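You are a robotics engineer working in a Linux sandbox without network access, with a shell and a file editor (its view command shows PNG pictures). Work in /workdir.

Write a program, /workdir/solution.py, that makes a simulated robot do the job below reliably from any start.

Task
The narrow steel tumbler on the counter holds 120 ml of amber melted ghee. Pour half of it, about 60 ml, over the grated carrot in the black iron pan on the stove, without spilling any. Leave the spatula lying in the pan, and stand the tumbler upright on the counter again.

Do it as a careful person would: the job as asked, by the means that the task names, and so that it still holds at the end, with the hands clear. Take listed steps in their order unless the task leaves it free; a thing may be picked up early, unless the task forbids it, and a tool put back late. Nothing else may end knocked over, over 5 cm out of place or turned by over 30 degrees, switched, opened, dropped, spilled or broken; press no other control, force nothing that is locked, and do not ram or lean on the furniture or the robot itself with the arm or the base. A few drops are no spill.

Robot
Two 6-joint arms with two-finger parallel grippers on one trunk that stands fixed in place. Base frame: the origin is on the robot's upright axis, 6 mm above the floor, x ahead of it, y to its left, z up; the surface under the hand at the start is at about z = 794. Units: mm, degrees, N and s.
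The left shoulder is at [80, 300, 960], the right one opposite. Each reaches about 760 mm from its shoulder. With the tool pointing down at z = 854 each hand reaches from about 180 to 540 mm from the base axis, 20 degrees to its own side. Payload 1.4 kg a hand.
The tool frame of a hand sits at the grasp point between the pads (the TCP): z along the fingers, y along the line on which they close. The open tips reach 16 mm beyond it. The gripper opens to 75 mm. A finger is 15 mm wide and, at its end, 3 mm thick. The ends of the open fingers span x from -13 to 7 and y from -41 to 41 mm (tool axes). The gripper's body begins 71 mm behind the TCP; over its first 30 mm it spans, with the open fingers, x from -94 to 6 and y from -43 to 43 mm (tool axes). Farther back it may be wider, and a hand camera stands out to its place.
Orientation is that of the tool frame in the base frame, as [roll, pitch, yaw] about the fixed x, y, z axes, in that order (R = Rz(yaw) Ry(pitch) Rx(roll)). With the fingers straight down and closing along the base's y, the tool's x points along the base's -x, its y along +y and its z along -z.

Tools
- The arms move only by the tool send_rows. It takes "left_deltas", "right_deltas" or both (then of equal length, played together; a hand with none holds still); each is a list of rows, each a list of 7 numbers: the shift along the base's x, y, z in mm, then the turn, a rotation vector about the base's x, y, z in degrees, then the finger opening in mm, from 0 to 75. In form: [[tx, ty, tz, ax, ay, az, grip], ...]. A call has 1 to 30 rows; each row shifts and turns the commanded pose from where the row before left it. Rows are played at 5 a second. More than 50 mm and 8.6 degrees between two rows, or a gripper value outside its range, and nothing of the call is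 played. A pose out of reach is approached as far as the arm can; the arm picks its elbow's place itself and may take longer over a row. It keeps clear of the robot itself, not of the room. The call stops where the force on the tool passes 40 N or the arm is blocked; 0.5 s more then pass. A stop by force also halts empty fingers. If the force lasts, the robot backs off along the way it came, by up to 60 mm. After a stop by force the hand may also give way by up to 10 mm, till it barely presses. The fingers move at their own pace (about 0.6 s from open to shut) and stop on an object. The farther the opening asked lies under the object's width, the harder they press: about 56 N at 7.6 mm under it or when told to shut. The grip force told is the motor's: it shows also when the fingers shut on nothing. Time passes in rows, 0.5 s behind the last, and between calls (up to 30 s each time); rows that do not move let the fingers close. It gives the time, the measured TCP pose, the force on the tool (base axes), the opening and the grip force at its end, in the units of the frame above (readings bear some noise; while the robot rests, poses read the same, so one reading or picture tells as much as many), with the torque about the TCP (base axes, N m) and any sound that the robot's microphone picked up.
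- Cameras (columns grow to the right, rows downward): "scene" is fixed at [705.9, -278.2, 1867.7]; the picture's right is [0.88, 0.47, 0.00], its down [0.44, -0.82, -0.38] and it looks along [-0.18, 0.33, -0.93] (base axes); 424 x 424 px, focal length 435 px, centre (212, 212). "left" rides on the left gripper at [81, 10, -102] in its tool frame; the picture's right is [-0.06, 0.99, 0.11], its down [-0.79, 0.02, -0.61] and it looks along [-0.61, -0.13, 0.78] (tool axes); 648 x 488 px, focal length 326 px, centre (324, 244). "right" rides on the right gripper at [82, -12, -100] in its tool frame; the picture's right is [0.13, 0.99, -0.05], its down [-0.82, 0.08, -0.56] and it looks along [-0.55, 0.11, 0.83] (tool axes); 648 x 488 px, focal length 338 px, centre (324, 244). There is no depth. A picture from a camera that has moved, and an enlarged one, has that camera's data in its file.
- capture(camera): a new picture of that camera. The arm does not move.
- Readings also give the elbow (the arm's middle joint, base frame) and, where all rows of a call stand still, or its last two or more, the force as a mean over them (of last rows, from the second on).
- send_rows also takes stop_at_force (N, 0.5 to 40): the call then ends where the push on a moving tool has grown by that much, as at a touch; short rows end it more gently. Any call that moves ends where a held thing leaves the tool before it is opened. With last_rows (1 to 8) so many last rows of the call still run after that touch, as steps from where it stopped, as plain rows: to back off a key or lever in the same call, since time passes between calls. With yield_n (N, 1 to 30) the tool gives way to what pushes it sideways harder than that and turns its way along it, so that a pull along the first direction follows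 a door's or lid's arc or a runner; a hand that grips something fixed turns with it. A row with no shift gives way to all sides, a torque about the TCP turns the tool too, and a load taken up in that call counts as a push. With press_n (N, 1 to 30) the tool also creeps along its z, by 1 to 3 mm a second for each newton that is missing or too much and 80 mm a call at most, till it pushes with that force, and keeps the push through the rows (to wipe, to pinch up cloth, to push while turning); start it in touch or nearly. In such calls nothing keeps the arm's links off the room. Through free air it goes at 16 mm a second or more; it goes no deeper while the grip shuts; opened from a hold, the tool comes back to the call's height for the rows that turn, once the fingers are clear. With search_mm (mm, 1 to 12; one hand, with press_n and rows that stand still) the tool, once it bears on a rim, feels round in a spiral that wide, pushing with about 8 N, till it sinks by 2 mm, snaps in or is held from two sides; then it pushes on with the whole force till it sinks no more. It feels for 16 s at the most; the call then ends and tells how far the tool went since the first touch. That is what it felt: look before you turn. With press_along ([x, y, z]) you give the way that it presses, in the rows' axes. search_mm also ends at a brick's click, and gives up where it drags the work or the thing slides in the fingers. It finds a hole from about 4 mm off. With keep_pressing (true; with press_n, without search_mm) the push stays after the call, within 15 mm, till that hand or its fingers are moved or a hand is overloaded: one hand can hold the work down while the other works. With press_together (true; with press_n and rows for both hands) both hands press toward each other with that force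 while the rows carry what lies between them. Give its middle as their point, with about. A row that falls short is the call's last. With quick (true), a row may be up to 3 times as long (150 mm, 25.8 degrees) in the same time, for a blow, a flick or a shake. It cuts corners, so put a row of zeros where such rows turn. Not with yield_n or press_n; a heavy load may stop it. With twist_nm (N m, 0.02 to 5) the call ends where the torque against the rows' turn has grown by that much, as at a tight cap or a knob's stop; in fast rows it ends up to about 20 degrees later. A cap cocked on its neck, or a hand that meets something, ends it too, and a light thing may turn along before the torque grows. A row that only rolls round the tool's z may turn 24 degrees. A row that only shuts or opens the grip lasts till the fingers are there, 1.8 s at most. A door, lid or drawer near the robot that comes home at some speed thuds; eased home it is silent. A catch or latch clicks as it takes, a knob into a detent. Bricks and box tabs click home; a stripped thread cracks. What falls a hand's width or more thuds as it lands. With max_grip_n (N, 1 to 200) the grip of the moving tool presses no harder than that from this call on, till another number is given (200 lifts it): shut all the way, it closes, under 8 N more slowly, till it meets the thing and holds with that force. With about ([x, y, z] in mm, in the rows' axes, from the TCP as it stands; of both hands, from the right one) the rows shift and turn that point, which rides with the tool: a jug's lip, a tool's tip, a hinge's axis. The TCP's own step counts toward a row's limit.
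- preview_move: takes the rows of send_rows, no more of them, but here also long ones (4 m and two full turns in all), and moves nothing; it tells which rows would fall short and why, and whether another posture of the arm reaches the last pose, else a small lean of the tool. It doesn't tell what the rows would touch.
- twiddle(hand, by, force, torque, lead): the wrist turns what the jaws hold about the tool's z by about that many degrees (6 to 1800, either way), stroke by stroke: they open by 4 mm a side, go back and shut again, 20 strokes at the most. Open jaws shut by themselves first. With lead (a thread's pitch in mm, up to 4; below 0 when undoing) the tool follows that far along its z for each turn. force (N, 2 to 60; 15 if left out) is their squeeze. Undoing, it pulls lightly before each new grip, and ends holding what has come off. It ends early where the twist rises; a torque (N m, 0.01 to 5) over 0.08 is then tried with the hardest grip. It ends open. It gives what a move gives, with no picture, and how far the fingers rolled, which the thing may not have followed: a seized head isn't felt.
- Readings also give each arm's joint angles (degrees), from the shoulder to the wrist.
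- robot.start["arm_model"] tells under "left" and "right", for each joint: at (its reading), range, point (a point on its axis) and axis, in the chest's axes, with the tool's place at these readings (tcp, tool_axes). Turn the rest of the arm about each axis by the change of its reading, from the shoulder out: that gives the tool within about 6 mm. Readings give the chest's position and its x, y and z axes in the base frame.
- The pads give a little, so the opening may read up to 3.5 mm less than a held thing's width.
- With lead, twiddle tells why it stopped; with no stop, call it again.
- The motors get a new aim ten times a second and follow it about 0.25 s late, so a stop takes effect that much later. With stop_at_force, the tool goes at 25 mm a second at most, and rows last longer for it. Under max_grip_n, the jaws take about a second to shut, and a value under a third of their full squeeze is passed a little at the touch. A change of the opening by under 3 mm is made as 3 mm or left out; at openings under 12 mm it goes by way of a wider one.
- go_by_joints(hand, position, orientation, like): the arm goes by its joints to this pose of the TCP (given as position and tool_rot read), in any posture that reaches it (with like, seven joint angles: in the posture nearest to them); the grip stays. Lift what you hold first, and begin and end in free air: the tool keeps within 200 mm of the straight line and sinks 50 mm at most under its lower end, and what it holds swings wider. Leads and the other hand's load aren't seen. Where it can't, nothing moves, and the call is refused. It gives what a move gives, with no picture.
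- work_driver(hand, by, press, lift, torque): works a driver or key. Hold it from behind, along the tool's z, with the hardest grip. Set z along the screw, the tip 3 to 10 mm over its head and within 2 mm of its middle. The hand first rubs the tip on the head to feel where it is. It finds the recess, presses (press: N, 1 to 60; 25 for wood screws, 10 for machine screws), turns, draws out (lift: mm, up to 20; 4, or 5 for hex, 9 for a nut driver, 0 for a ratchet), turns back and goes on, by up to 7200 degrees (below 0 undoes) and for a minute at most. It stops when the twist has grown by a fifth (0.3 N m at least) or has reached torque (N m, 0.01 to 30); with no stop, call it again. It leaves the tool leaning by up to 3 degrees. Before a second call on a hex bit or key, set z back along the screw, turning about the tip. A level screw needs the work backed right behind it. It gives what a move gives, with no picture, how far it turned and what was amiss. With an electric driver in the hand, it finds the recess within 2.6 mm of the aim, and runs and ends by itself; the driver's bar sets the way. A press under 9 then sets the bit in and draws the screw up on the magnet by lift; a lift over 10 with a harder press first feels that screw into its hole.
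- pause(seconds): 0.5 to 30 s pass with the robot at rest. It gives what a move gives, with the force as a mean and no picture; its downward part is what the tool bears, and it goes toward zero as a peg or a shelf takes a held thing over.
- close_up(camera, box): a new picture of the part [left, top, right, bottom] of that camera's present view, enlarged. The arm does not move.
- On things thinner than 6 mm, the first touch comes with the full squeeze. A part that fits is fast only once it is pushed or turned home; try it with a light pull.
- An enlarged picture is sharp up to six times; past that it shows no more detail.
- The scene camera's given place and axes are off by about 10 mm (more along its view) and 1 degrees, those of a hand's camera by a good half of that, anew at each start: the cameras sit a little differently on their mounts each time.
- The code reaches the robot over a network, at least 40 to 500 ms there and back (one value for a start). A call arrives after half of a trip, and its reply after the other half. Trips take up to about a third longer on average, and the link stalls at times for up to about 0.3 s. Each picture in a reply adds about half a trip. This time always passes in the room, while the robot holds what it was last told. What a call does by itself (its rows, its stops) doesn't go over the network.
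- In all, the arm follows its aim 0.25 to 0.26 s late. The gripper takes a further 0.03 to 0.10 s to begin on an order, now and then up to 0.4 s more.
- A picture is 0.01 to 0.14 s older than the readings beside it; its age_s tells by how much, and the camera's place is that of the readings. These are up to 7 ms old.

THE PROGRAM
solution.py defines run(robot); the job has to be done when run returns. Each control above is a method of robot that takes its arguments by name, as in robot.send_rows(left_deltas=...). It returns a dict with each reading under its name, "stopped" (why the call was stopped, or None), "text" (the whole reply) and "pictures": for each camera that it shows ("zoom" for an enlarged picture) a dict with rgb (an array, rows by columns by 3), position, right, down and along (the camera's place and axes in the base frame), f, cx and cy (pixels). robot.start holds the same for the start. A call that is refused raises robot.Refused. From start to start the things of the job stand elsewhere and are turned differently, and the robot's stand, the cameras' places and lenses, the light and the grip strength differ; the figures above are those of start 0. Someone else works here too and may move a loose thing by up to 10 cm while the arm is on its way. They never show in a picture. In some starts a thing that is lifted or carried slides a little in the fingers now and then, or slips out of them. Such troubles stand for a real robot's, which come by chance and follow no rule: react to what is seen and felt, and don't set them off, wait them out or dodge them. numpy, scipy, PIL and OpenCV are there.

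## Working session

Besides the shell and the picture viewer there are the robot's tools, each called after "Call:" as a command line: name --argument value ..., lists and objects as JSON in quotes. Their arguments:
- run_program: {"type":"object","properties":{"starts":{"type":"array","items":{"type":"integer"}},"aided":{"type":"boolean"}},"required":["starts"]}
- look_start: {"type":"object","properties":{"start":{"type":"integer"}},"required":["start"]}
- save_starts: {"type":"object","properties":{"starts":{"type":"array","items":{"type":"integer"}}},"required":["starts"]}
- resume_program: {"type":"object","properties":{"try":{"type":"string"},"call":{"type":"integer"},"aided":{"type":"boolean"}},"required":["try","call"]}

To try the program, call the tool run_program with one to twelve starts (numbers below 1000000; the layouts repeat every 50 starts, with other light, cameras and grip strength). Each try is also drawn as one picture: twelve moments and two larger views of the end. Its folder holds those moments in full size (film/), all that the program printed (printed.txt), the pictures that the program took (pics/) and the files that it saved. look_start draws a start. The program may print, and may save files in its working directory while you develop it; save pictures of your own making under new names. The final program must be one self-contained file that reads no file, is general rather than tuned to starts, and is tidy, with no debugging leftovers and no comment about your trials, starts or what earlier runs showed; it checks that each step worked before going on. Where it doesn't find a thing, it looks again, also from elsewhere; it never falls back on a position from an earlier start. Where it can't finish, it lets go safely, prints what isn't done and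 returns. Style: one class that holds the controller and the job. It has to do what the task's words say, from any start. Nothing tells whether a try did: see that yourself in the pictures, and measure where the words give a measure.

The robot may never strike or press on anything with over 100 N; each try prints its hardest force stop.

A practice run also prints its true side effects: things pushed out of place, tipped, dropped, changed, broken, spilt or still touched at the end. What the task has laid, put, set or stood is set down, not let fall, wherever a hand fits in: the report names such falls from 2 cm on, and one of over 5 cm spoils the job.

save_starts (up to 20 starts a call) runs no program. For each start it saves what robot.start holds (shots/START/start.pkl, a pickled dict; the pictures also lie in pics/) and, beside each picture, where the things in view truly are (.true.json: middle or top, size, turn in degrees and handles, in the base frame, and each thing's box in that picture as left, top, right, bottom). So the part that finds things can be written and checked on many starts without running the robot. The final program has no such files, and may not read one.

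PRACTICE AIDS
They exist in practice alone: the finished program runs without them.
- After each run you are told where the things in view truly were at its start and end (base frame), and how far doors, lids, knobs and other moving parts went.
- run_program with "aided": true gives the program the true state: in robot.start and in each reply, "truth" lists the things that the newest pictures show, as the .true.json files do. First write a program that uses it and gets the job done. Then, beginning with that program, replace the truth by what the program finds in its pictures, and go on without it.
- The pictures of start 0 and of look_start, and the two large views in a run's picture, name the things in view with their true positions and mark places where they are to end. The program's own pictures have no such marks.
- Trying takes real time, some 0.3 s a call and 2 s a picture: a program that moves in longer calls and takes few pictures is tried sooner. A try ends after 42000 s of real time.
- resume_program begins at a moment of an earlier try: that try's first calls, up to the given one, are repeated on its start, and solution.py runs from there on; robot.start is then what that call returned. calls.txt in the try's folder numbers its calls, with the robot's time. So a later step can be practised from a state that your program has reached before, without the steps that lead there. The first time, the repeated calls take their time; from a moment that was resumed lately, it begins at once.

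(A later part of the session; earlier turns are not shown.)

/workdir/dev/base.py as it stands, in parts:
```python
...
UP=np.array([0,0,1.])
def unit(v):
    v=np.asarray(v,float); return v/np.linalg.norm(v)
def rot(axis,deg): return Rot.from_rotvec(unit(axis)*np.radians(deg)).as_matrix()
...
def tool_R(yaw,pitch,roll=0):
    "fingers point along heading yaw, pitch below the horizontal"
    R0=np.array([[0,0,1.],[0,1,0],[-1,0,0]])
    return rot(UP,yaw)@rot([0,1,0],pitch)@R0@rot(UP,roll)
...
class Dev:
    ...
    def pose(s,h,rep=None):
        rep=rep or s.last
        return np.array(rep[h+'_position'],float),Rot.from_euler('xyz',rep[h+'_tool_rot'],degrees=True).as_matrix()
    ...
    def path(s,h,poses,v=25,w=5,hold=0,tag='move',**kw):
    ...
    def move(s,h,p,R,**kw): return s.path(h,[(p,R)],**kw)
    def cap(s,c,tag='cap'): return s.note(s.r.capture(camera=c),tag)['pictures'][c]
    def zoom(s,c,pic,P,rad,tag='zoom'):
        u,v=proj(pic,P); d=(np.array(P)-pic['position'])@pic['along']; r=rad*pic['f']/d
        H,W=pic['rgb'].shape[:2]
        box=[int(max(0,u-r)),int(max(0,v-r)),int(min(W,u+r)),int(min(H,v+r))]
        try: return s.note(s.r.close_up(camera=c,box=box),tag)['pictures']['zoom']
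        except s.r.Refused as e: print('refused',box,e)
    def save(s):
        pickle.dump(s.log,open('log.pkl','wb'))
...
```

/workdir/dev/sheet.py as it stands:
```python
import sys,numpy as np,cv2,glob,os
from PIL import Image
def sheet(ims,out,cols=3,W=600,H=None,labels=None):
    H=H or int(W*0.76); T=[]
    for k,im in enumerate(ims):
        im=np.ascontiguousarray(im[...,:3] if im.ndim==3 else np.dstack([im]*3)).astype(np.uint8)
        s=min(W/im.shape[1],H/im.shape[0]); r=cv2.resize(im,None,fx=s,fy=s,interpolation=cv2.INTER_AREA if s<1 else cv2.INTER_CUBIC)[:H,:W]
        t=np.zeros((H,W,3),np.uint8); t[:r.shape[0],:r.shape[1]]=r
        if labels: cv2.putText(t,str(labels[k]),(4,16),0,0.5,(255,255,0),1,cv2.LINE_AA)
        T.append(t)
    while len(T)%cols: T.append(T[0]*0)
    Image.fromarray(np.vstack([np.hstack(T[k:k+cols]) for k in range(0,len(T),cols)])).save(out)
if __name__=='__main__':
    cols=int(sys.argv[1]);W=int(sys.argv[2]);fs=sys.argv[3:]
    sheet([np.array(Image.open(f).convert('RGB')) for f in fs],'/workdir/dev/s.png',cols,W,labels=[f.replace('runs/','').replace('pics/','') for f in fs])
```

View /workdir/dev/s.png

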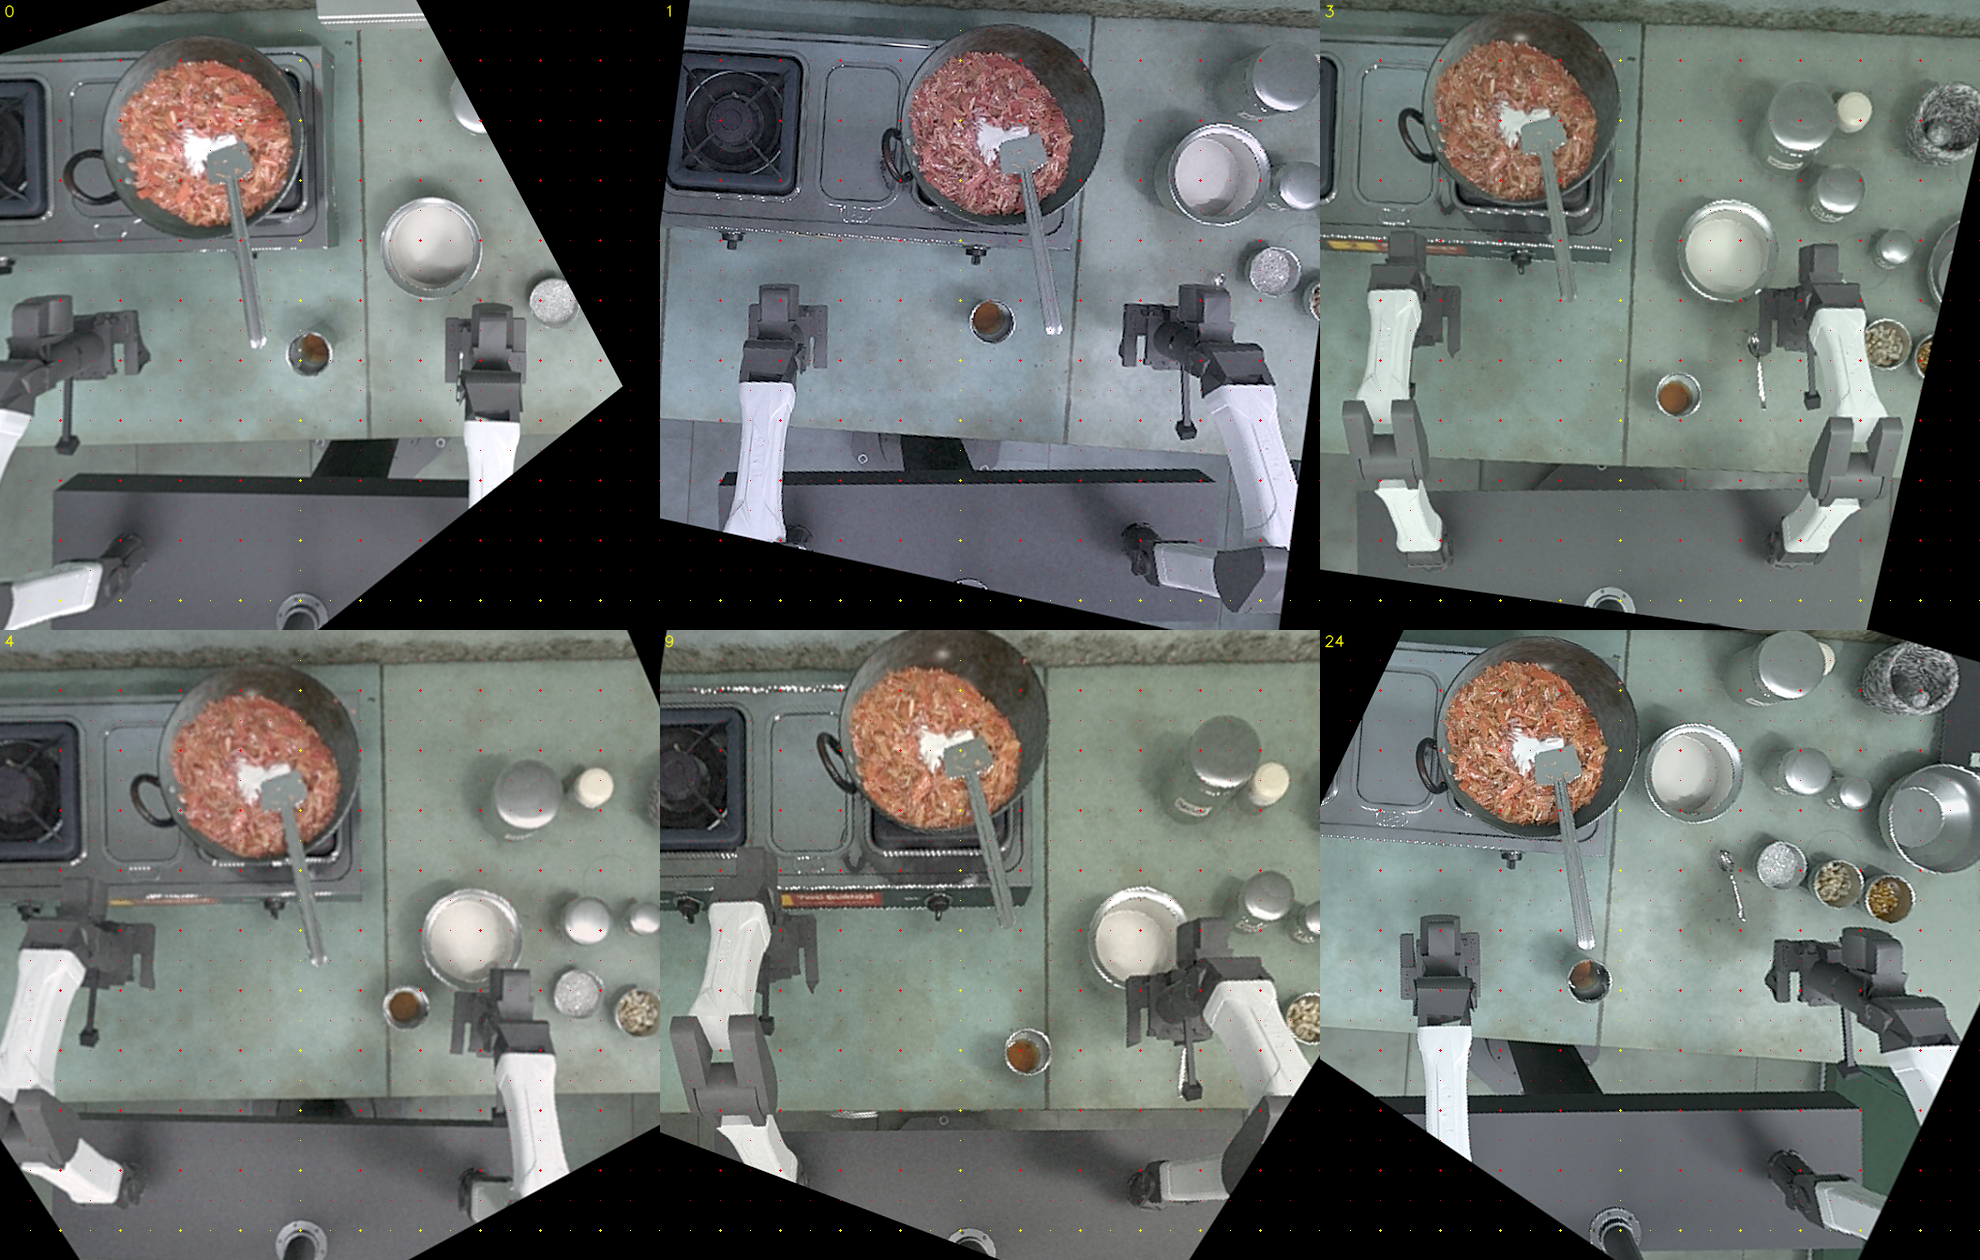

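```bash
cd /workdir/dev; cat > kin.py <<'E'
class Kin:
    def __init__(s,start,side):
        m=start['arm_model'][side]; J=[0,1,3,4,5,6]
        P=np.array(m['point'])[J]+start['chest position']; R=np.array(m['tool_axes']).T
        tcp=np.array(m['tcp'])+start['chest position']; at=np.array(m['at'])[J]
        s.base=np.r_[P[0,:2],P[1,2]]; s.out=np.linalg.norm(P[1,:2]-P[0,:2])
        s.l1=np.linalg.norm(P[2]-P[1]); s.l2=np.linalg.norm(P[3]-P[2]); s.l3=(P[4]-P[3])@R[:,2]
        s.wrist=np.array([(P[5]-tcp)@R[:,0],0,(P[4]-tcp)@R[:,2]])
        s.sign=np.sign(m['axis'][0][2])
    def solve(s,p,R):
        W=p+R@s.wrist; d=W-s.base; e=unit([d[0],d[1],0]); w=np.cross(UP,e); z=R[:,2]
        pitch=np.arctan2(-z[2],z@e); l=np.cos(pitch)*e-np.sin(pitch)*UP; n=np.cross(l,w)
        j5=np.arcsin(z@w); j6=np.arctan2(R[:,0]@np.cross(n,z),-R[:,0]@n)
        S=s.base+s.out*e; K=W-s.l3*l; r,h=(K-S)@e,(K-S)[2]; D=np.hypot(r,h)
        j3=np.arccos(np.clip((D*D-s.l1**2-s.l2**2)/(2*s.l1*s.l2),-1,1))
        j2=np.arctan2(r,h)-np.arctan2(s.l2*np.sin(j3),s.l1+s.l2*np.cos(j3))
        E=S+s.l1*(np.sin(j2)*e+np.cos(j2)*UP)
        q=np.degrees([np.arctan2(e[1],e[0]),j2,j3,pitch-(j2+j3-np.pi/2),j5,j6])
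        return q,S,E,K,W,n
HAND=np.array([(x,sg*y,z,r) for sg in(1,-1) for x,y,z,r in[(0,40,8,8),(-10,43,-20,16),(-8,50,-58,16),(-45,48,-45,16),(-88,50,-62,16),(-8,30,-83,14),(-80,30,-83,14)]]+
  [(-44,0,-110,30),(-44,0,-145,30),(-44,0,-175,36),(-80,0,-107,18),(20,0,-111,8),(50,0,-111,8),(88,0,-111,24)],float)
def balls(k,p,R):
    q,S,E,K,W,n=k.solve(p,R)
    B=[np.c_[p+HAND[:,:3]@R.T,HAND[:,3]],[np.r_[W+n*62,40],np.r_[(W+K)/2+n*35,34],np.r_[K,42]]]
    B.append([np.r_[K+(E-K)*t,40] for t in(.2,.4,.6,.8)]+[np.r_[E,52]])
    return q,np.vstack(B)
def slack(q): return min(q[2]-18,170-q[2],85-abs(q[3]),84-abs(q[4]),115-abs(q[5]),q[1]+70,110-q[1])
def flip_R(head,th=45): return tool_R(head,th,180)
E
cat > t_feas.py <<'E'
from base import *
exec(open('kin.py').read())
def box(P,c,h,yaw=0):
    d=np.abs((P-c)@rot(UP,yaw))-h
    return np.linalg.norm(np.maximum(d,0),axis=1)+np.minimum(d.max(1),0)
def cyl(P,c,r,top):
    d=np.c_[np.linalg.norm(P[:,:2]-c[:2],axis=1)-r,P[:,2]-top]
    return np.linalg.norm(np.maximum(d,0),axis=1)+np.minimum(d.max(1),0)
def seg(P,a,b):
    t=np.clip((P-a)@(b-a)/((b-a)@(b-a)),0,1); return np.linalg.norm(P-a-t[:,None]*(b-a),axis=1)
def world(i):
    g={x['name']:x for x in json.load(open(f'/workdir/shots/{i}/pics/000_scene.true.json'))['things']}
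    T=np.array(g['steel tumbler']['centre']); z0=g['steel tumbler']['foot_top_z'][0]; T[2]=z0
    yaw=g['kadai pan']['yaw']+88; Ry=rot(UP,yaw); C=np.array(g['kadai pan']['centre']); C[2]=z0
    f=lambda v:C+Ry@(np.array(v,float)-[762,129,793])
    def dist(P):
        c=f([763,116,793]); rr=np.linalg.norm(P[:,:2]-c[:2],axis=1); h=P[:,2]-z0
        pan=np.maximum(np.hypot(rr,h-280)-165,h-222)
        D=dict(table=box(P,[0,0,863],[192,415,32]),stove=box(P,f([740,336,841]),[160,374,48],yaw+2),knob=np.linalg.norm(P-f([567,108,849]),axis=1)-24,
          pan=pan,spat=seg(P,f([752,84,991]),f([470,19,1036]))-12,loop=np.linalg.norm(P-f([715,270,1035]),axis=1)-42)
        for n,t in g.items():
            if 'pot' in n or 'bowl' in n or 'canister' in n: D[n[:10]]=cyl(P,np.array(t['centre']),t['size'][0]/2,t['foot_top_z'][1])
        for y in(300,-300): D['base%d'%y]=cyl(P,np.array([60,y]),70,1250)
        return D
    return T,f([763,116,793]),dist
if __name__=='__main__':
  for i in range(40):
    st=pickle.load(open(f'../shots/{i}/start.pkl','rb')); T,C,dist=world(i); out=[]
    for side in('left','right'):
        k=Kin(st,side); far=np.linalg.norm((C-k.base)[:2])
        if i==0: print(vars(k),k.solve(np.array(st[side+'_position']),Rot.from_euler('xyz',st[side+'_tool_rot'],degrees=True).as_matrix())[0])
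        if far>790: continue
        rad=np.degrees(np.arctan2(*(T-k.base)[1::-1]))
        for sg in(-1,1):
            best=(-999,0,'')
            for b in range(60,140,3):
                hd=rad+sg*b; R=flip_R(hd); a=rot(UP,hd)[:,0]; cl=(999,'')
                for p in(T+UP*60,T+UP*65-a*50,T+UP*90):
                    q,B=balls(k,p,R)
                    if slack(q)<0: cl=(-999,'ik');break
                    cl=min(cl,min(((d-B[:,3]).min(),n) for n,d in dist(B[:,:3]).items() if n!='base%d'%round(k.base[1],-2)))
                best=max(best,(round(cl[0]),round(hd),cl[1]))
            out.append(f'{side[0]}{far:.0f} {best}')
    print(i,T[:2],' | '.join(out))
E
python3 t_feas.py
```

```text
{'base': array([ 60.2, 300.2, 960. ]), 'out': np.float64(20.000249998437518), 'l1': np.float64(263.99132561506644), 'l2': np.float64(252.2148687131669), 'l3': np.float64(74.04602), 'wrist': array([ -43.96,    0.  , -166.31]), 'sign': np.float64(-1.0)} [ 0.25 26.58 79.76 73.56 -0.4   0.15]
{'base': array([  60.2, -299.8,  960. ]), 'out': np.float64(20.000249998437518), 'l1': np.float64(263.99367416663597), 'l2': np.float64(252.19347731454118), 'l3': np.float64(74.01578999999991), 'wrist': array([ -44.03,    0.  , -166.28]), 'sign': np.float64(1.0)} [-0.4  26.74 79.71 73.65  0.3  -0.3 ]
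0 [413. -14.] l727 (22, -102, 'spat') | l727 (43, 36, 'table')
1 [451. -42.] l777 (25, -101, 'knob') | l777 (25, 19, 'spat') | r749 (39, -42, 'spat') | r749 (2, 96, 'spat')
2 [ 341. -109.] l738 (4, -116, 'spat') | l738 (-31, 19, 'table') | r778 (-1, -53, 'table') | r778 (32, 94, 'steel milk')
3 [ 322. -116.] l713 (-5, -118, 'spat') | l713 (-40, 17, 'table')
4 [ 368. -170.] l713 (-33, -117, 'spat') | l713 (-22, 9, 'table') | r765 (47, -64, 'table') | r765 (-19, 83, 'steel milk')
5 [ 308. -486.] r721 (81, -124, 'table') | r721 (76, 53, 'table')
6 [ 409. -171.] l727 (-39, -113, 'spat') | l727 (19, 10, 'table') | r781 (66, -55, 'spat') | r781 (89, 80, 'steel suga')
7 [440. -65.] l707 (-23, -104, 'spat') | l707 (55, 28, 'table')
8 [350. -73.] l697 (-19, -112, 'spat') | l697 (-27, 23, 'table')
9 [288. -93.] l724 (21, -120, 'spat') | l724 (-39, 6, 'table') | r764 (-39, -39, 'table') | r764 (-2, 102, 'steel milk')
10 [342.   1.] l710 (57, -107, 'spat') | l710 (-23, 34, 'table') | r760 (-23, -34, 'table') | r760 (35, 107, 'steel milk')
11 [ 430. -140.] l748 (-15, -110, 'spat') | l748 (44, 16, 'table') | r769 (55, -37, 'spat') | r769 (75, 95, 'spat')
12 [389. -14.] l698 (4, -104, 'spat') | l698 (11, 25, 'spat') | r748 (14, -25, 'table') | r748 (-6, 101, 'spat')
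13 [362. -50.] l744 (51, -109, 'spat') | l744 (-8, 29, 'table') | r757 (7, -44, 'table') | r757 (20, 100, 'steel milk')
14 [382. 287.] l742 (126, -92, 'table') | l742 (87, 76, 'table')
15 [442. -39.] l688 (-19, -114, 'knob') | l688 (37, 30, 'spat') | r788 (22, -26, 'spat') | r788 (44, 100, 'steel suga')
16 [394.  -6.] l721 (24, -102, 'spat') | l721 (30, 36, 'table') | r785 (31, -37, 'table') | r785 (21, 104, 'spat')
17 [ 384. -125.] l740 (-15, -113, 'spat') | l740 (-1, 16, 'table') | r783 (47, -56, 'table') | r783 (86, 88, 'steel milk')
18 [ 394. -183.] l747 (-30, -115, 'spat') | l747 (3, 8, 'table') | r784 (68, -62, 'table') | r784 (120, 85, 'steel suga')
19 [ 376. -177.] l770 (-7, -116, 'spat') | l770 (-14, 10, 'table') | r740 (58, -66, 'table') | r740 (86, 84, 'spat')
20 [ 415. -210.] l726 (-999, 0, '') | l726 (-999, 83, 'ik')
21 [289. -99.] l756 (32, -120, 'spat') | l756 (-45, 18, 'table')
22 [ 405. -134.] l720 (-25, -121, 'spat') | l720 (21, 17, 'table')
23 [414. 237.] l723 (86, -70, 'spat') | l723 (72, 56, 'spat')
24 [400.  50.] l755 (51, -96, 'spat') | l755 (46, 45, 'table')
25 [ 321. -161.] l704 (-12, -120, 'spat') | l704 (-39, 12, 'table') | r760 (-5, -62, 'table') | r760 (61, 91, 'steel suga')
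26 [357.  -7.] l684 (8, -106, 'spat') | l684 (-7, 35, 'table')
27 [457.  81.] l725 (31, -89, 'knob') | l725 (20, 31, 'spat')
28 [ 359. -219.] l741 (-27, -120, 'spat') | l741 (-33, 0, 'table') | r788 (62, -75, 'table') | r788 (64, 78, 'steel suga')
29 [ 408. -233.] r734 (45, -49, 'spat') | r734 (45, 74, 'spat')
30 [ 471. -111.] l737 (-27, -105, 'spat') | l737 (64, 18, 'table')
31 [ 419. -128.] l754 (-3, -110, 'spat') | l754 (31, 19, 'table') | r772 (47, -37, 'spat') | r772 (61, 89, 'spat')
32 [306. -47.] l749 (64, -115, 'spat') | l749 (-37, 26, 'table')
33 [290. -45.] l715 (40, -116, 'spat') | l715 (-39, 25, 'table')
34 [355.   2.] l708 (56, -105, 'spat') | l708 (-9, 36, 'table')
35 [ 353. -361.] l786 (-999, 0, '') | l786 (-999, 72, 'ik') | r737 (67, -81, 'spat') | r737 (82, 78, 'table')
36 [374.   2.] l788 (97, -104, 'stove') | l788 (12, 37, 'table') | r745 (11, -37, 'table') | r745 (-8, 104, 'spat')
37 [ 384. -107.] l743 (2, -111, 'spat') | l743 (3, 21, 'table') | r770 (43, -53, 'table') | r770 (75, 94, 'spat')
38 [ 327. -178.] l724 (20, -130, 'spat') | l724 (-38, -1, 'table')
39 [321. -67.] l731 (29, -115, 'spat') | l731 (-46, 23, 'table')
```

```bash
cd /workdir; cat > dev/e3.py <<'E'
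def run(robot):
    d=Dev(robot)
    try:
        T=np.array(d.truth['steel tumbler']['centre']); T[2]=d.truth['steel tumbler']['foot_top_z'][0]
        sc=robot.start['pictures']['scene']
        yaw=np.degrees(np.arctan2(T[1]-300,T[0]-60)); a=rot(UP,yaw)[:,0]; s=np.cross(UP,a)
        p,R=d.cmd['right']
        d.path('right',[(p+[-30,0,60],R),([350,-130,900],tool_R(60,45))])
        p,R=d.cmd['left']; G=T-7*s+UP*64; Rg=tool_R(yaw,27)
        d.path('left',[(p+[-30,0,60],R),(G-a*70+UP*60,tool_R(yaw,45)),(G-a*70,Rg)])
        def fix(P):
            e=d.pose('left')[0]-P; d.move('left',d.cmd['left'][0]-e,Rg)
        fix(G-a*70); d.cap('left')
        d.move('left',d.cmd['left'][0]+a*66,Rg,v=8); d.cap('left'); c=d.cap('right'); d.zoom('right',c,G,90); print(d.truth['steel tumbler'])
        d.grip['left']=0; d.path('left',[],hold=6,max_grip_n=30)
        d.cap('left'); d.zoom('right',c,G,90); d.zoom('scene',sc,G,80); print(d.truth['steel tumbler'])
        d.move('left',d.cmd['left'][0]+UP*30,Rg,v=6)
        d.cap('left'); d.zoom('right',c,G,90); print(d.truth['steel tumbler'])
    finally: d.save()
E
cat dev/base.py dev/e3.py > solution.py
```

```text
(no output)
```

Call:
run_program --starts '[0]' --aided true

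```text
start 0: the program ran to its end; ended at 21 s after 15 calls; force stops 0; side effects: tumbler is still touched; picture: runs/005_start0/film.png
truly, at the start (base frame, mm): steel tumbler middle [413.0, -14.0, 843.0], turned -109.0 degrees; kadai pan middle [762.0, 129.0, 990.0], turned -88.0 degrees; teaspoon middle [424.0, -299.0, 801.0], turned -43.0 degrees; steel sugar bowl middle [489.0, -427.0, 812.0], turned -88.0 degrees; steel milk pot middle [591.0, -214.0, 845.0], turned -143.0 degrees; right burner knob middle [567.0, 108.0, 849.0], turned to 0.0 degrees (shut 0.0, open 180.0); left burner knob middle [551.0, 534.0, 849.0], turned to 0.0 degrees (shut 0.0, open 180.0); cardamom canister lid middle [633.0, -532.0, 843.0], turned -88.0 degrees; cardamom canister middle [633.0, -532.0, 821.0], turned -88.0 degrees; gas stove middle [740.0, 336.0, 841.0], turned -88.0 degrees; steel spatula middle [609.0, 51.0, 1014.0], turned 13.0 degrees; pan support middle [763.0, 116.0, 901.0], turned -88.0 degrees; drip ring middle [763.0, 116.0, 887.0], turned -88.0 degrees; drip ring middle [746.0, 541.0, 887.0], turned -88.0 degrees; pan support middle [746.0, 541.0, 900.0], turned -88.0 degrees; burner head middle [746.0, 541.0, 900.0], turned -88.0 degrees
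truly, at the end (base frame, mm): steel tumbler middle [403.0, -11.0, 849.0], turned -112.0 degrees; kadai pan middle [762.0, 129.0, 990.0], turned -88.0 degrees; right burner knob middle [567.0, 108.0, 849.0], turned to 0.0 degrees (shut 0.0, open 180.0); teaspoon middle [424.0, -299.0, 801.0], turned -43.0 degrees; steel milk pot middle [591.0, -214.0, 845.0], turned -143.0 degrees; steel spatula middle [609.0, 51.0, 1014.0], turned 13.0 degrees; steel sugar bowl middle [489.0, -427.0, 812.0], turned -88.0 degrees; pan support middle [763.0, 116.0, 901.0], turned -88.0 degrees; burner head middle [763.0, 116.0, 900.0], turned -88.0 degrees; steel cashew bowl middle [468.0, -533.0, 812.0], turned -88.0 degrees; ghee canister middle [659.0, -431.0, 831.0], turned -88.0 degrees
truly, parts that move: right burner knob turns from 0 (shut) to 180 (open) degrees: 0 at the start, 0 to 0 on the way, 0 at the end; left burner knob turns from 0 (shut) to 180 (open) degrees: 0 at the start, 0 to 0 on the way, 0 at the end
move right t 4.3 cmd [ 350. -130.  900.] err [ 1.6 -2.4 -0.4] [-0.41  0.49 -0.69] q [20.8, -5.1, 0.0, 136.0, 11.8, 64.0, -29.5] F [0.9, -1.3, -0.4] gap 74.9 0.1 []
move left t 9.1 cmd [356.05  27.29 857.  ] err [2.05 0.61 3.1 ] [-0.23 -0.19  0.26] q [42.9, 11.2, 0.0, 149.5, -44.0, 91.3, 0.7] F [-0.8, -0.3, 3.5] gap 74.9 0.0 []
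move left t 10.1 cmd [353.99  26.69 853.9 ] err [2.51 0.51 2.8 ] [-0.13 -0.15  0.15] q [43.1, 11.9, 0.0, 149.9, -45.0, 91.4, 0.7] F [1.6, -1.2, 2.5] gap 74.9 0.1 []
move left t 13.1 cmd [403.3  -17.18 853.9 ] err [0.2  0.88 3.4 ] [-0.33 -0.37  0.05] q [43.1, 22.0, 0.0, 134.5, -40.1, 91.4, 0.7] F [-2.4, 2.7, 0.6] gap 74.9 0.0 []
{'name': 'steel tumbler', 'centre': [414.0, -16.0, 843.0], 'size': [74.0, 72.0, 98.0], 'yaw': -114.0, 'tilt': 1, 'foot_top_z': [793.0, 893.0]}
move left t 17.1 cmd [403.3  -17.18 853.9 ] err [0.7  1.28 3.3 ] [-0.13 -0.28  0.33] q [43.0, 22.0, 0.0, 134.3, -39.6, 91.5, 0.7] F [-1.7, 3.0, 0.6] gap 62.7 28.0 []
{'name': 'steel tumbler', 'centre': [413.0, -20.0, 844.0], 'size': [74.0, 72.0, 98.0], 'yaw': -112.0, 'tilt': 4, 'foot_top_z': [792.0, 896.0]}
move left t 20.3 cmd [403.3  -17.18 883.9 ] err [ -7.6    9.08 -21.1 ] [2.87 2.93 0.2 ] q [43.0, 18.2, 0.0, 133.1, -30.3, 91.5, 0.6] F [0.1, 0.4, -6.1] gap 62.7 27.7 []
{'name': 'steel tumbler', 'centre': [403.0, -11.0, 849.0], 'size': [74.0, 72.0, 98.0], 'yaw': -112.0, 'tilt': 9, 'foot_top_z': [793.0, 904.0]}
```

```bash
cd /workdir; python3 dev/sheet.py 3 648 $(ls runs/005_start0/pics/*.png | grep -v 000_); python3 -c "
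import pickle
L=pickle.load(open('runs/005_start0/log.pkl','rb'))
for t,r in L[-4:]: print(t,r['text'])"
```

```text
zoom 6.63 times; it has an f, cx and cy of its own
move time: 20.3
left_position: [395.7, -8.1, 862.8]
left_tool_rot: [179.6, 58.9, 138.2]
left_wrist_force: [0.1, 0.4, -6.1]
left_moment: [-0.07, -0.06, -0.01]
left_finger_gap: 62.7
left_grip_force: 27.7
left_joint angles: [43.0, 18.2, 0.0, 133.1, -30.3, 91.5, 0.6]
left_elbow: [135.0, 230.0, 1211.1]
right_position: [351.5, -132.5, 899.6]
right_tool_rot: [179.7, 44.4, -120.9]
right_wrist_force: [2.0, 0.1, 1.2]
right_moment: [-0.03, 0.04, -0.03]
right_finger_gap: 74.9
right_grip_force: 0.1
right_joint angles: [20.8, -5.1, 0.0, 136.0, 11.8, 64.0, -29.6]
right_elbow: [57.2, -301.0, 1223.0]
left joints allow a turn about the tool's z of: [120.0, -120.0]
chest position: [0.2, 0.2, 960.0]
chest axes: [[1.0, 0.0, 0.0], [0.0, 1.0, 0.0], [0.0, 0.0, 1.0]]
cap taken
zoom 2.09 times; it has an f, cx and cy of its own
```

View /workdir/dev/s.png

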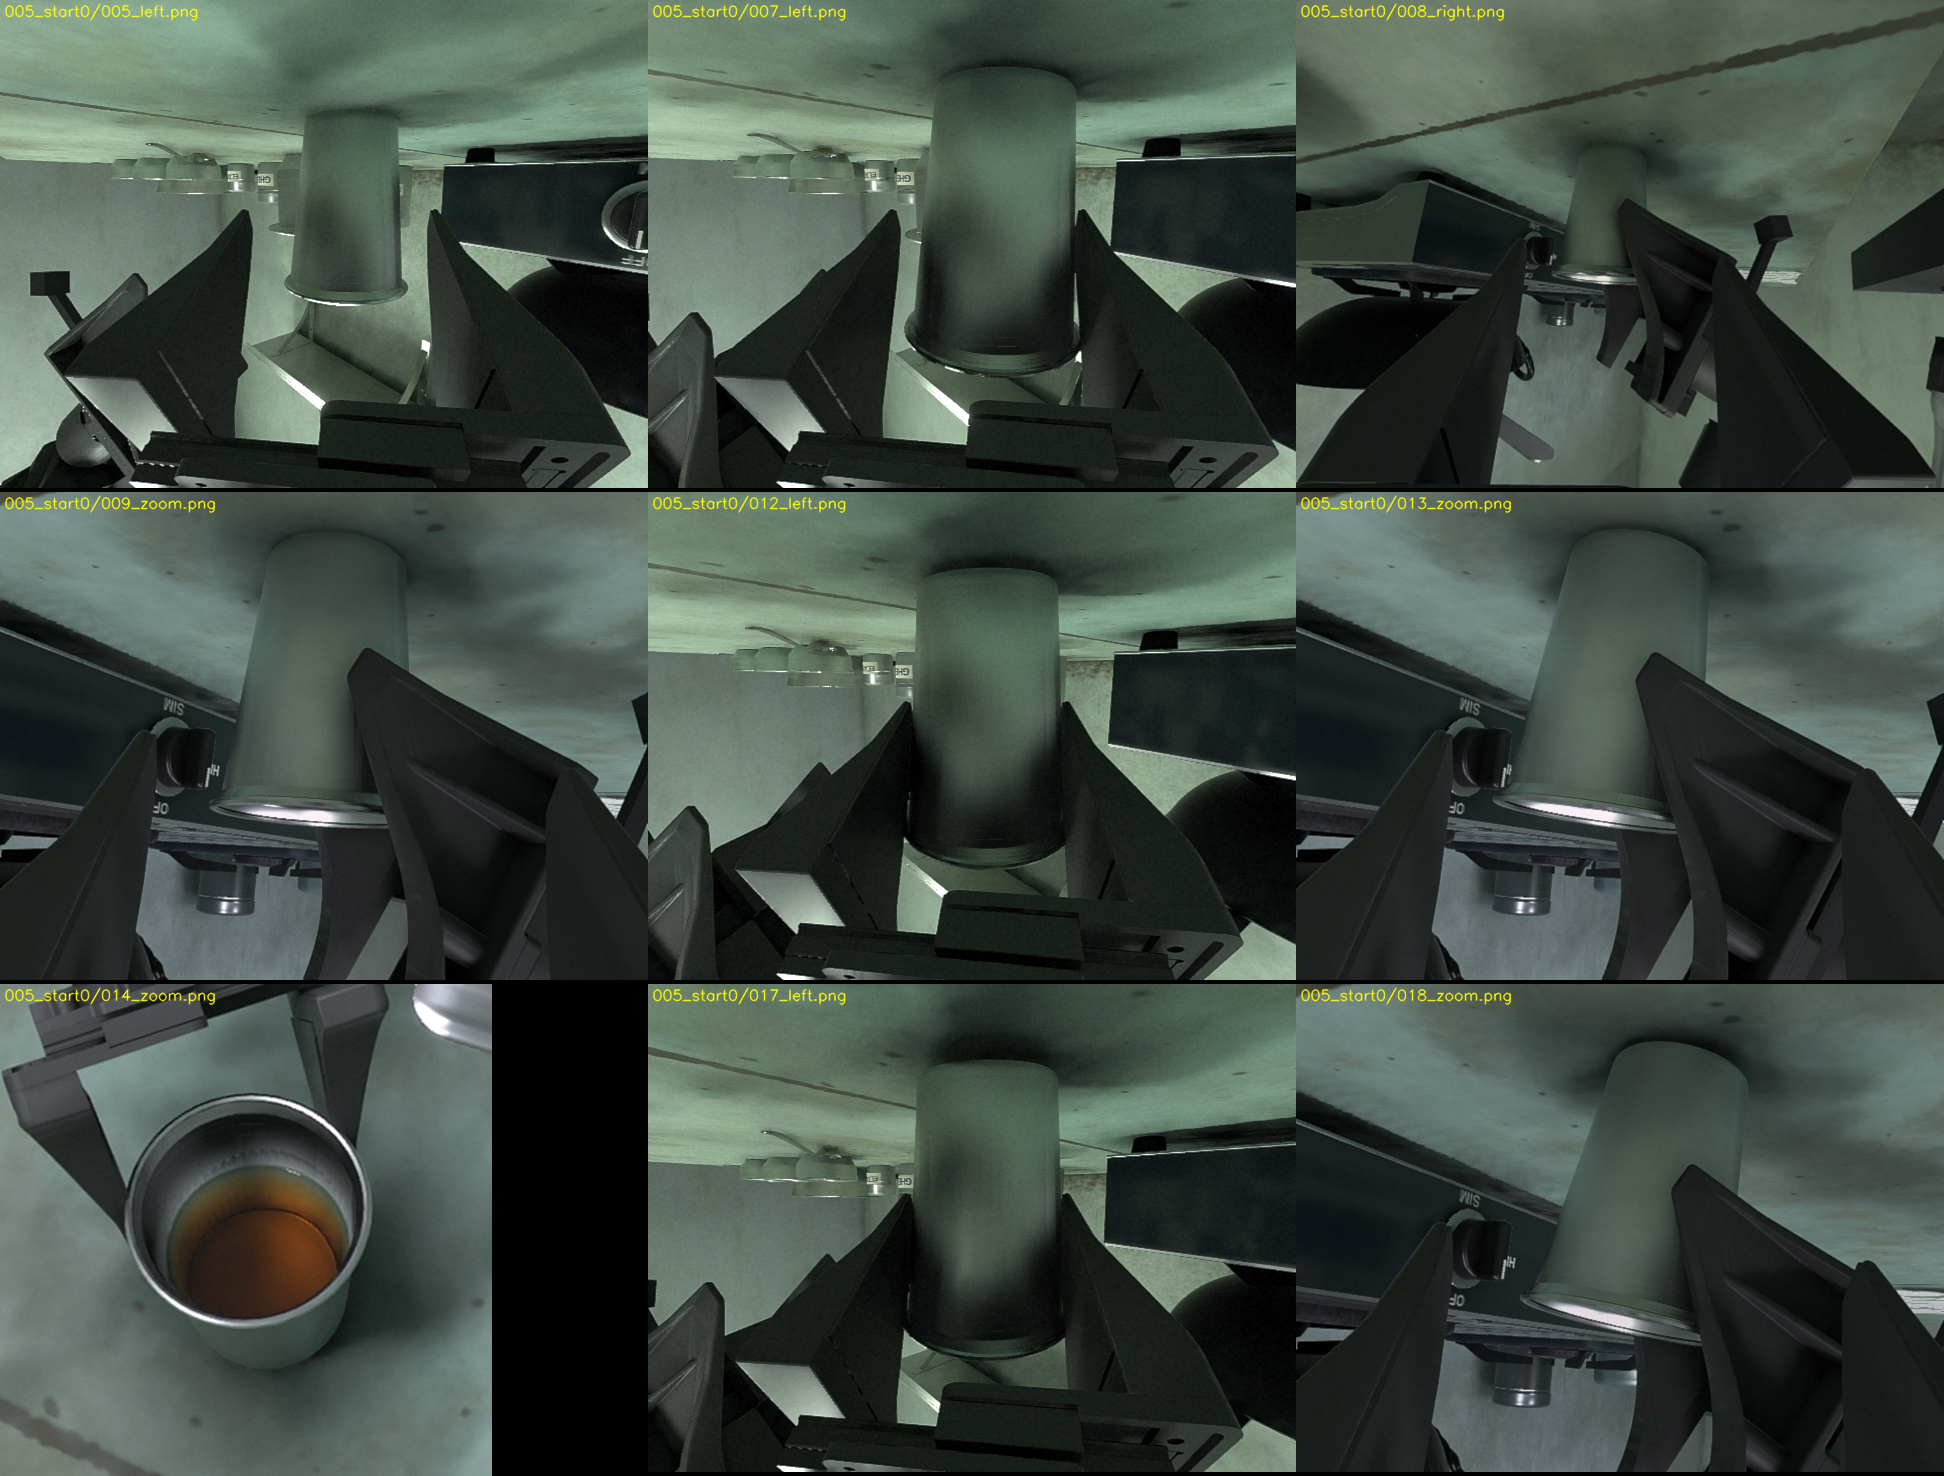

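```bash
cd /workdir; cat > dev/e4.py <<'E'
WRIST=np.array([-44,0,-166.3])
def frame(s):
    az,p,j5,j6=np.radians(np.array(s)[[0,3,4,5]])
    e=np.array([np.cos(az),np.sin(az),0]);w=np.cross(UP,e);l=np.cos(p)*e-np.sin(p)*UP;n=np.cross(l,w)
    z=np.cos(j5)*l+np.sin(j5)*w;m=np.cross(n,z);x=-np.cos(j6)*n+np.sin(j6)*m
    return e,np.c_[x,np.cross(z,x),z]
def fk(h,s):
    e,R=frame(s); return np.array([60,300*(1 if h=='left' else -1),s[2]])+s[1]*e-R@WRIST,R
def state(h,p,R):
    W=p+R@WRIST;d=W-[60,300*(1 if h=='left' else -1),0];e=unit([d[0],d[1],0]);w=np.cross(UP,e);z=R[:,2]
    pitch=np.arctan2(-z[2],z@e); l=np.cos(pitch)*e-np.sin(pitch)*UP; n=np.cross(l,w)
    return np.array([np.degrees(np.arctan2(e[1],e[0])),d@e,d[2],*np.degrees([pitch,np.arcsin(z@w),np.arctan2(R[:,0]@np.cross(n,z),-R[:,0]@n)])])
def stance(h,c,P,g,j6):
    a=np.radians(j6);gn=-np.cos(a)*g[0]+np.sin(a)*g[1];gm=np.sin(a)*g[0]+np.cos(a)*g[1]
    s=np.array([0,0,0,np.degrees(np.arccos(gn)),np.degrees(np.arctan2(gm,-g[2])),j6])
    o=frame(s)[1]@(c-WRIST);d=P-[60,300*(1 if h=='left' else -1),0];rho=np.hypot(*d[:2])
    s[:3]=np.degrees(np.arctan2(d[1],d[0])-np.arcsin(o[1]/rho)),np.sqrt(rho**2-o[1]**2)-o[0],d[2]-o[2]
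    return s
def go(d,h,ss,**kw):
    s0=state(h,*d.cmd[h]);P=[]
    for s in ss:
        s=np.array(s,float);L=np.abs(s-s0)
        n=int(max(1,np.ceil(max(np.linalg.norm(L*[7,1,1,3,3,1])/kw.get('v',25),np.linalg.norm(L*[1,0,0,1,1,1])/kw.get('w',5)))))
        P+=[fk(h,s0+(s-s0)*(k+1)/n) for k in range(n)];s0=s
    kw.update(v=48,w=8.4)
    r=d.path(h,P,**kw); print('   serr',state(h,*d.pose(h))-s0); return r
U=np.array([1,0,-1])/2**.5; A_=np.array([1,0,1])/2**.5
def park(d,pan):
    for h,sg in(('left',1),('right',-1)):
        s=state(h,*d.cmd[h])
        if abs(pan[1]-300*sg)>650: continue
        go(d,h,[s+[0,-20,70,-5,0,0],[sg*max(30,abs(s[0])),250,1200,60,0,0]],v=35)
def run(robot):
    d=Dev(robot)
    try:
        T=np.array(d.truth['steel tumbler']['centre']); T[2]=d.truth['steel tumbler']['foot_top_z'][0]
        pan=np.array(d.truth['kadai pan']['centre'])
        sc=robot.start['pictures']['scene']
        park(d,pan)
        d.cap('scene','parked'); d.zoom('scene',sc,T+UP*80,85,'ztum'); d.zoom('scene',sc,pan+[-70,-20,20],270,'zpan'); d.zoom('scene',sc,T+[50,0,50],380,'zarea')
        T=np.array(d.truth['steel tumbler']['centre']); T[2]=d.truth['steel tumbler']['foot_top_z'][0]
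        h='left' if pan[1]>0 else 'right'
        if pan[0]-T[0]>385 and T[1]-pan[1]>-125 or pan[0]-T[0]>470:
            s=stance(h,A_*40,T+UP*140,U,-115)
            go(d,h,[stance(h,A_*40,T+[-40,0,240],U,-115),s],v=35,w=7); d.cap(h,'hover')
            go(d,h,[stance(h,A_*55,T+UP*95,U,-115)]); d.cap(h,'mid')
    finally: d.save()
E
cat dev/base.py dev/e4.py > solution.py
```

```text
(no output)
```

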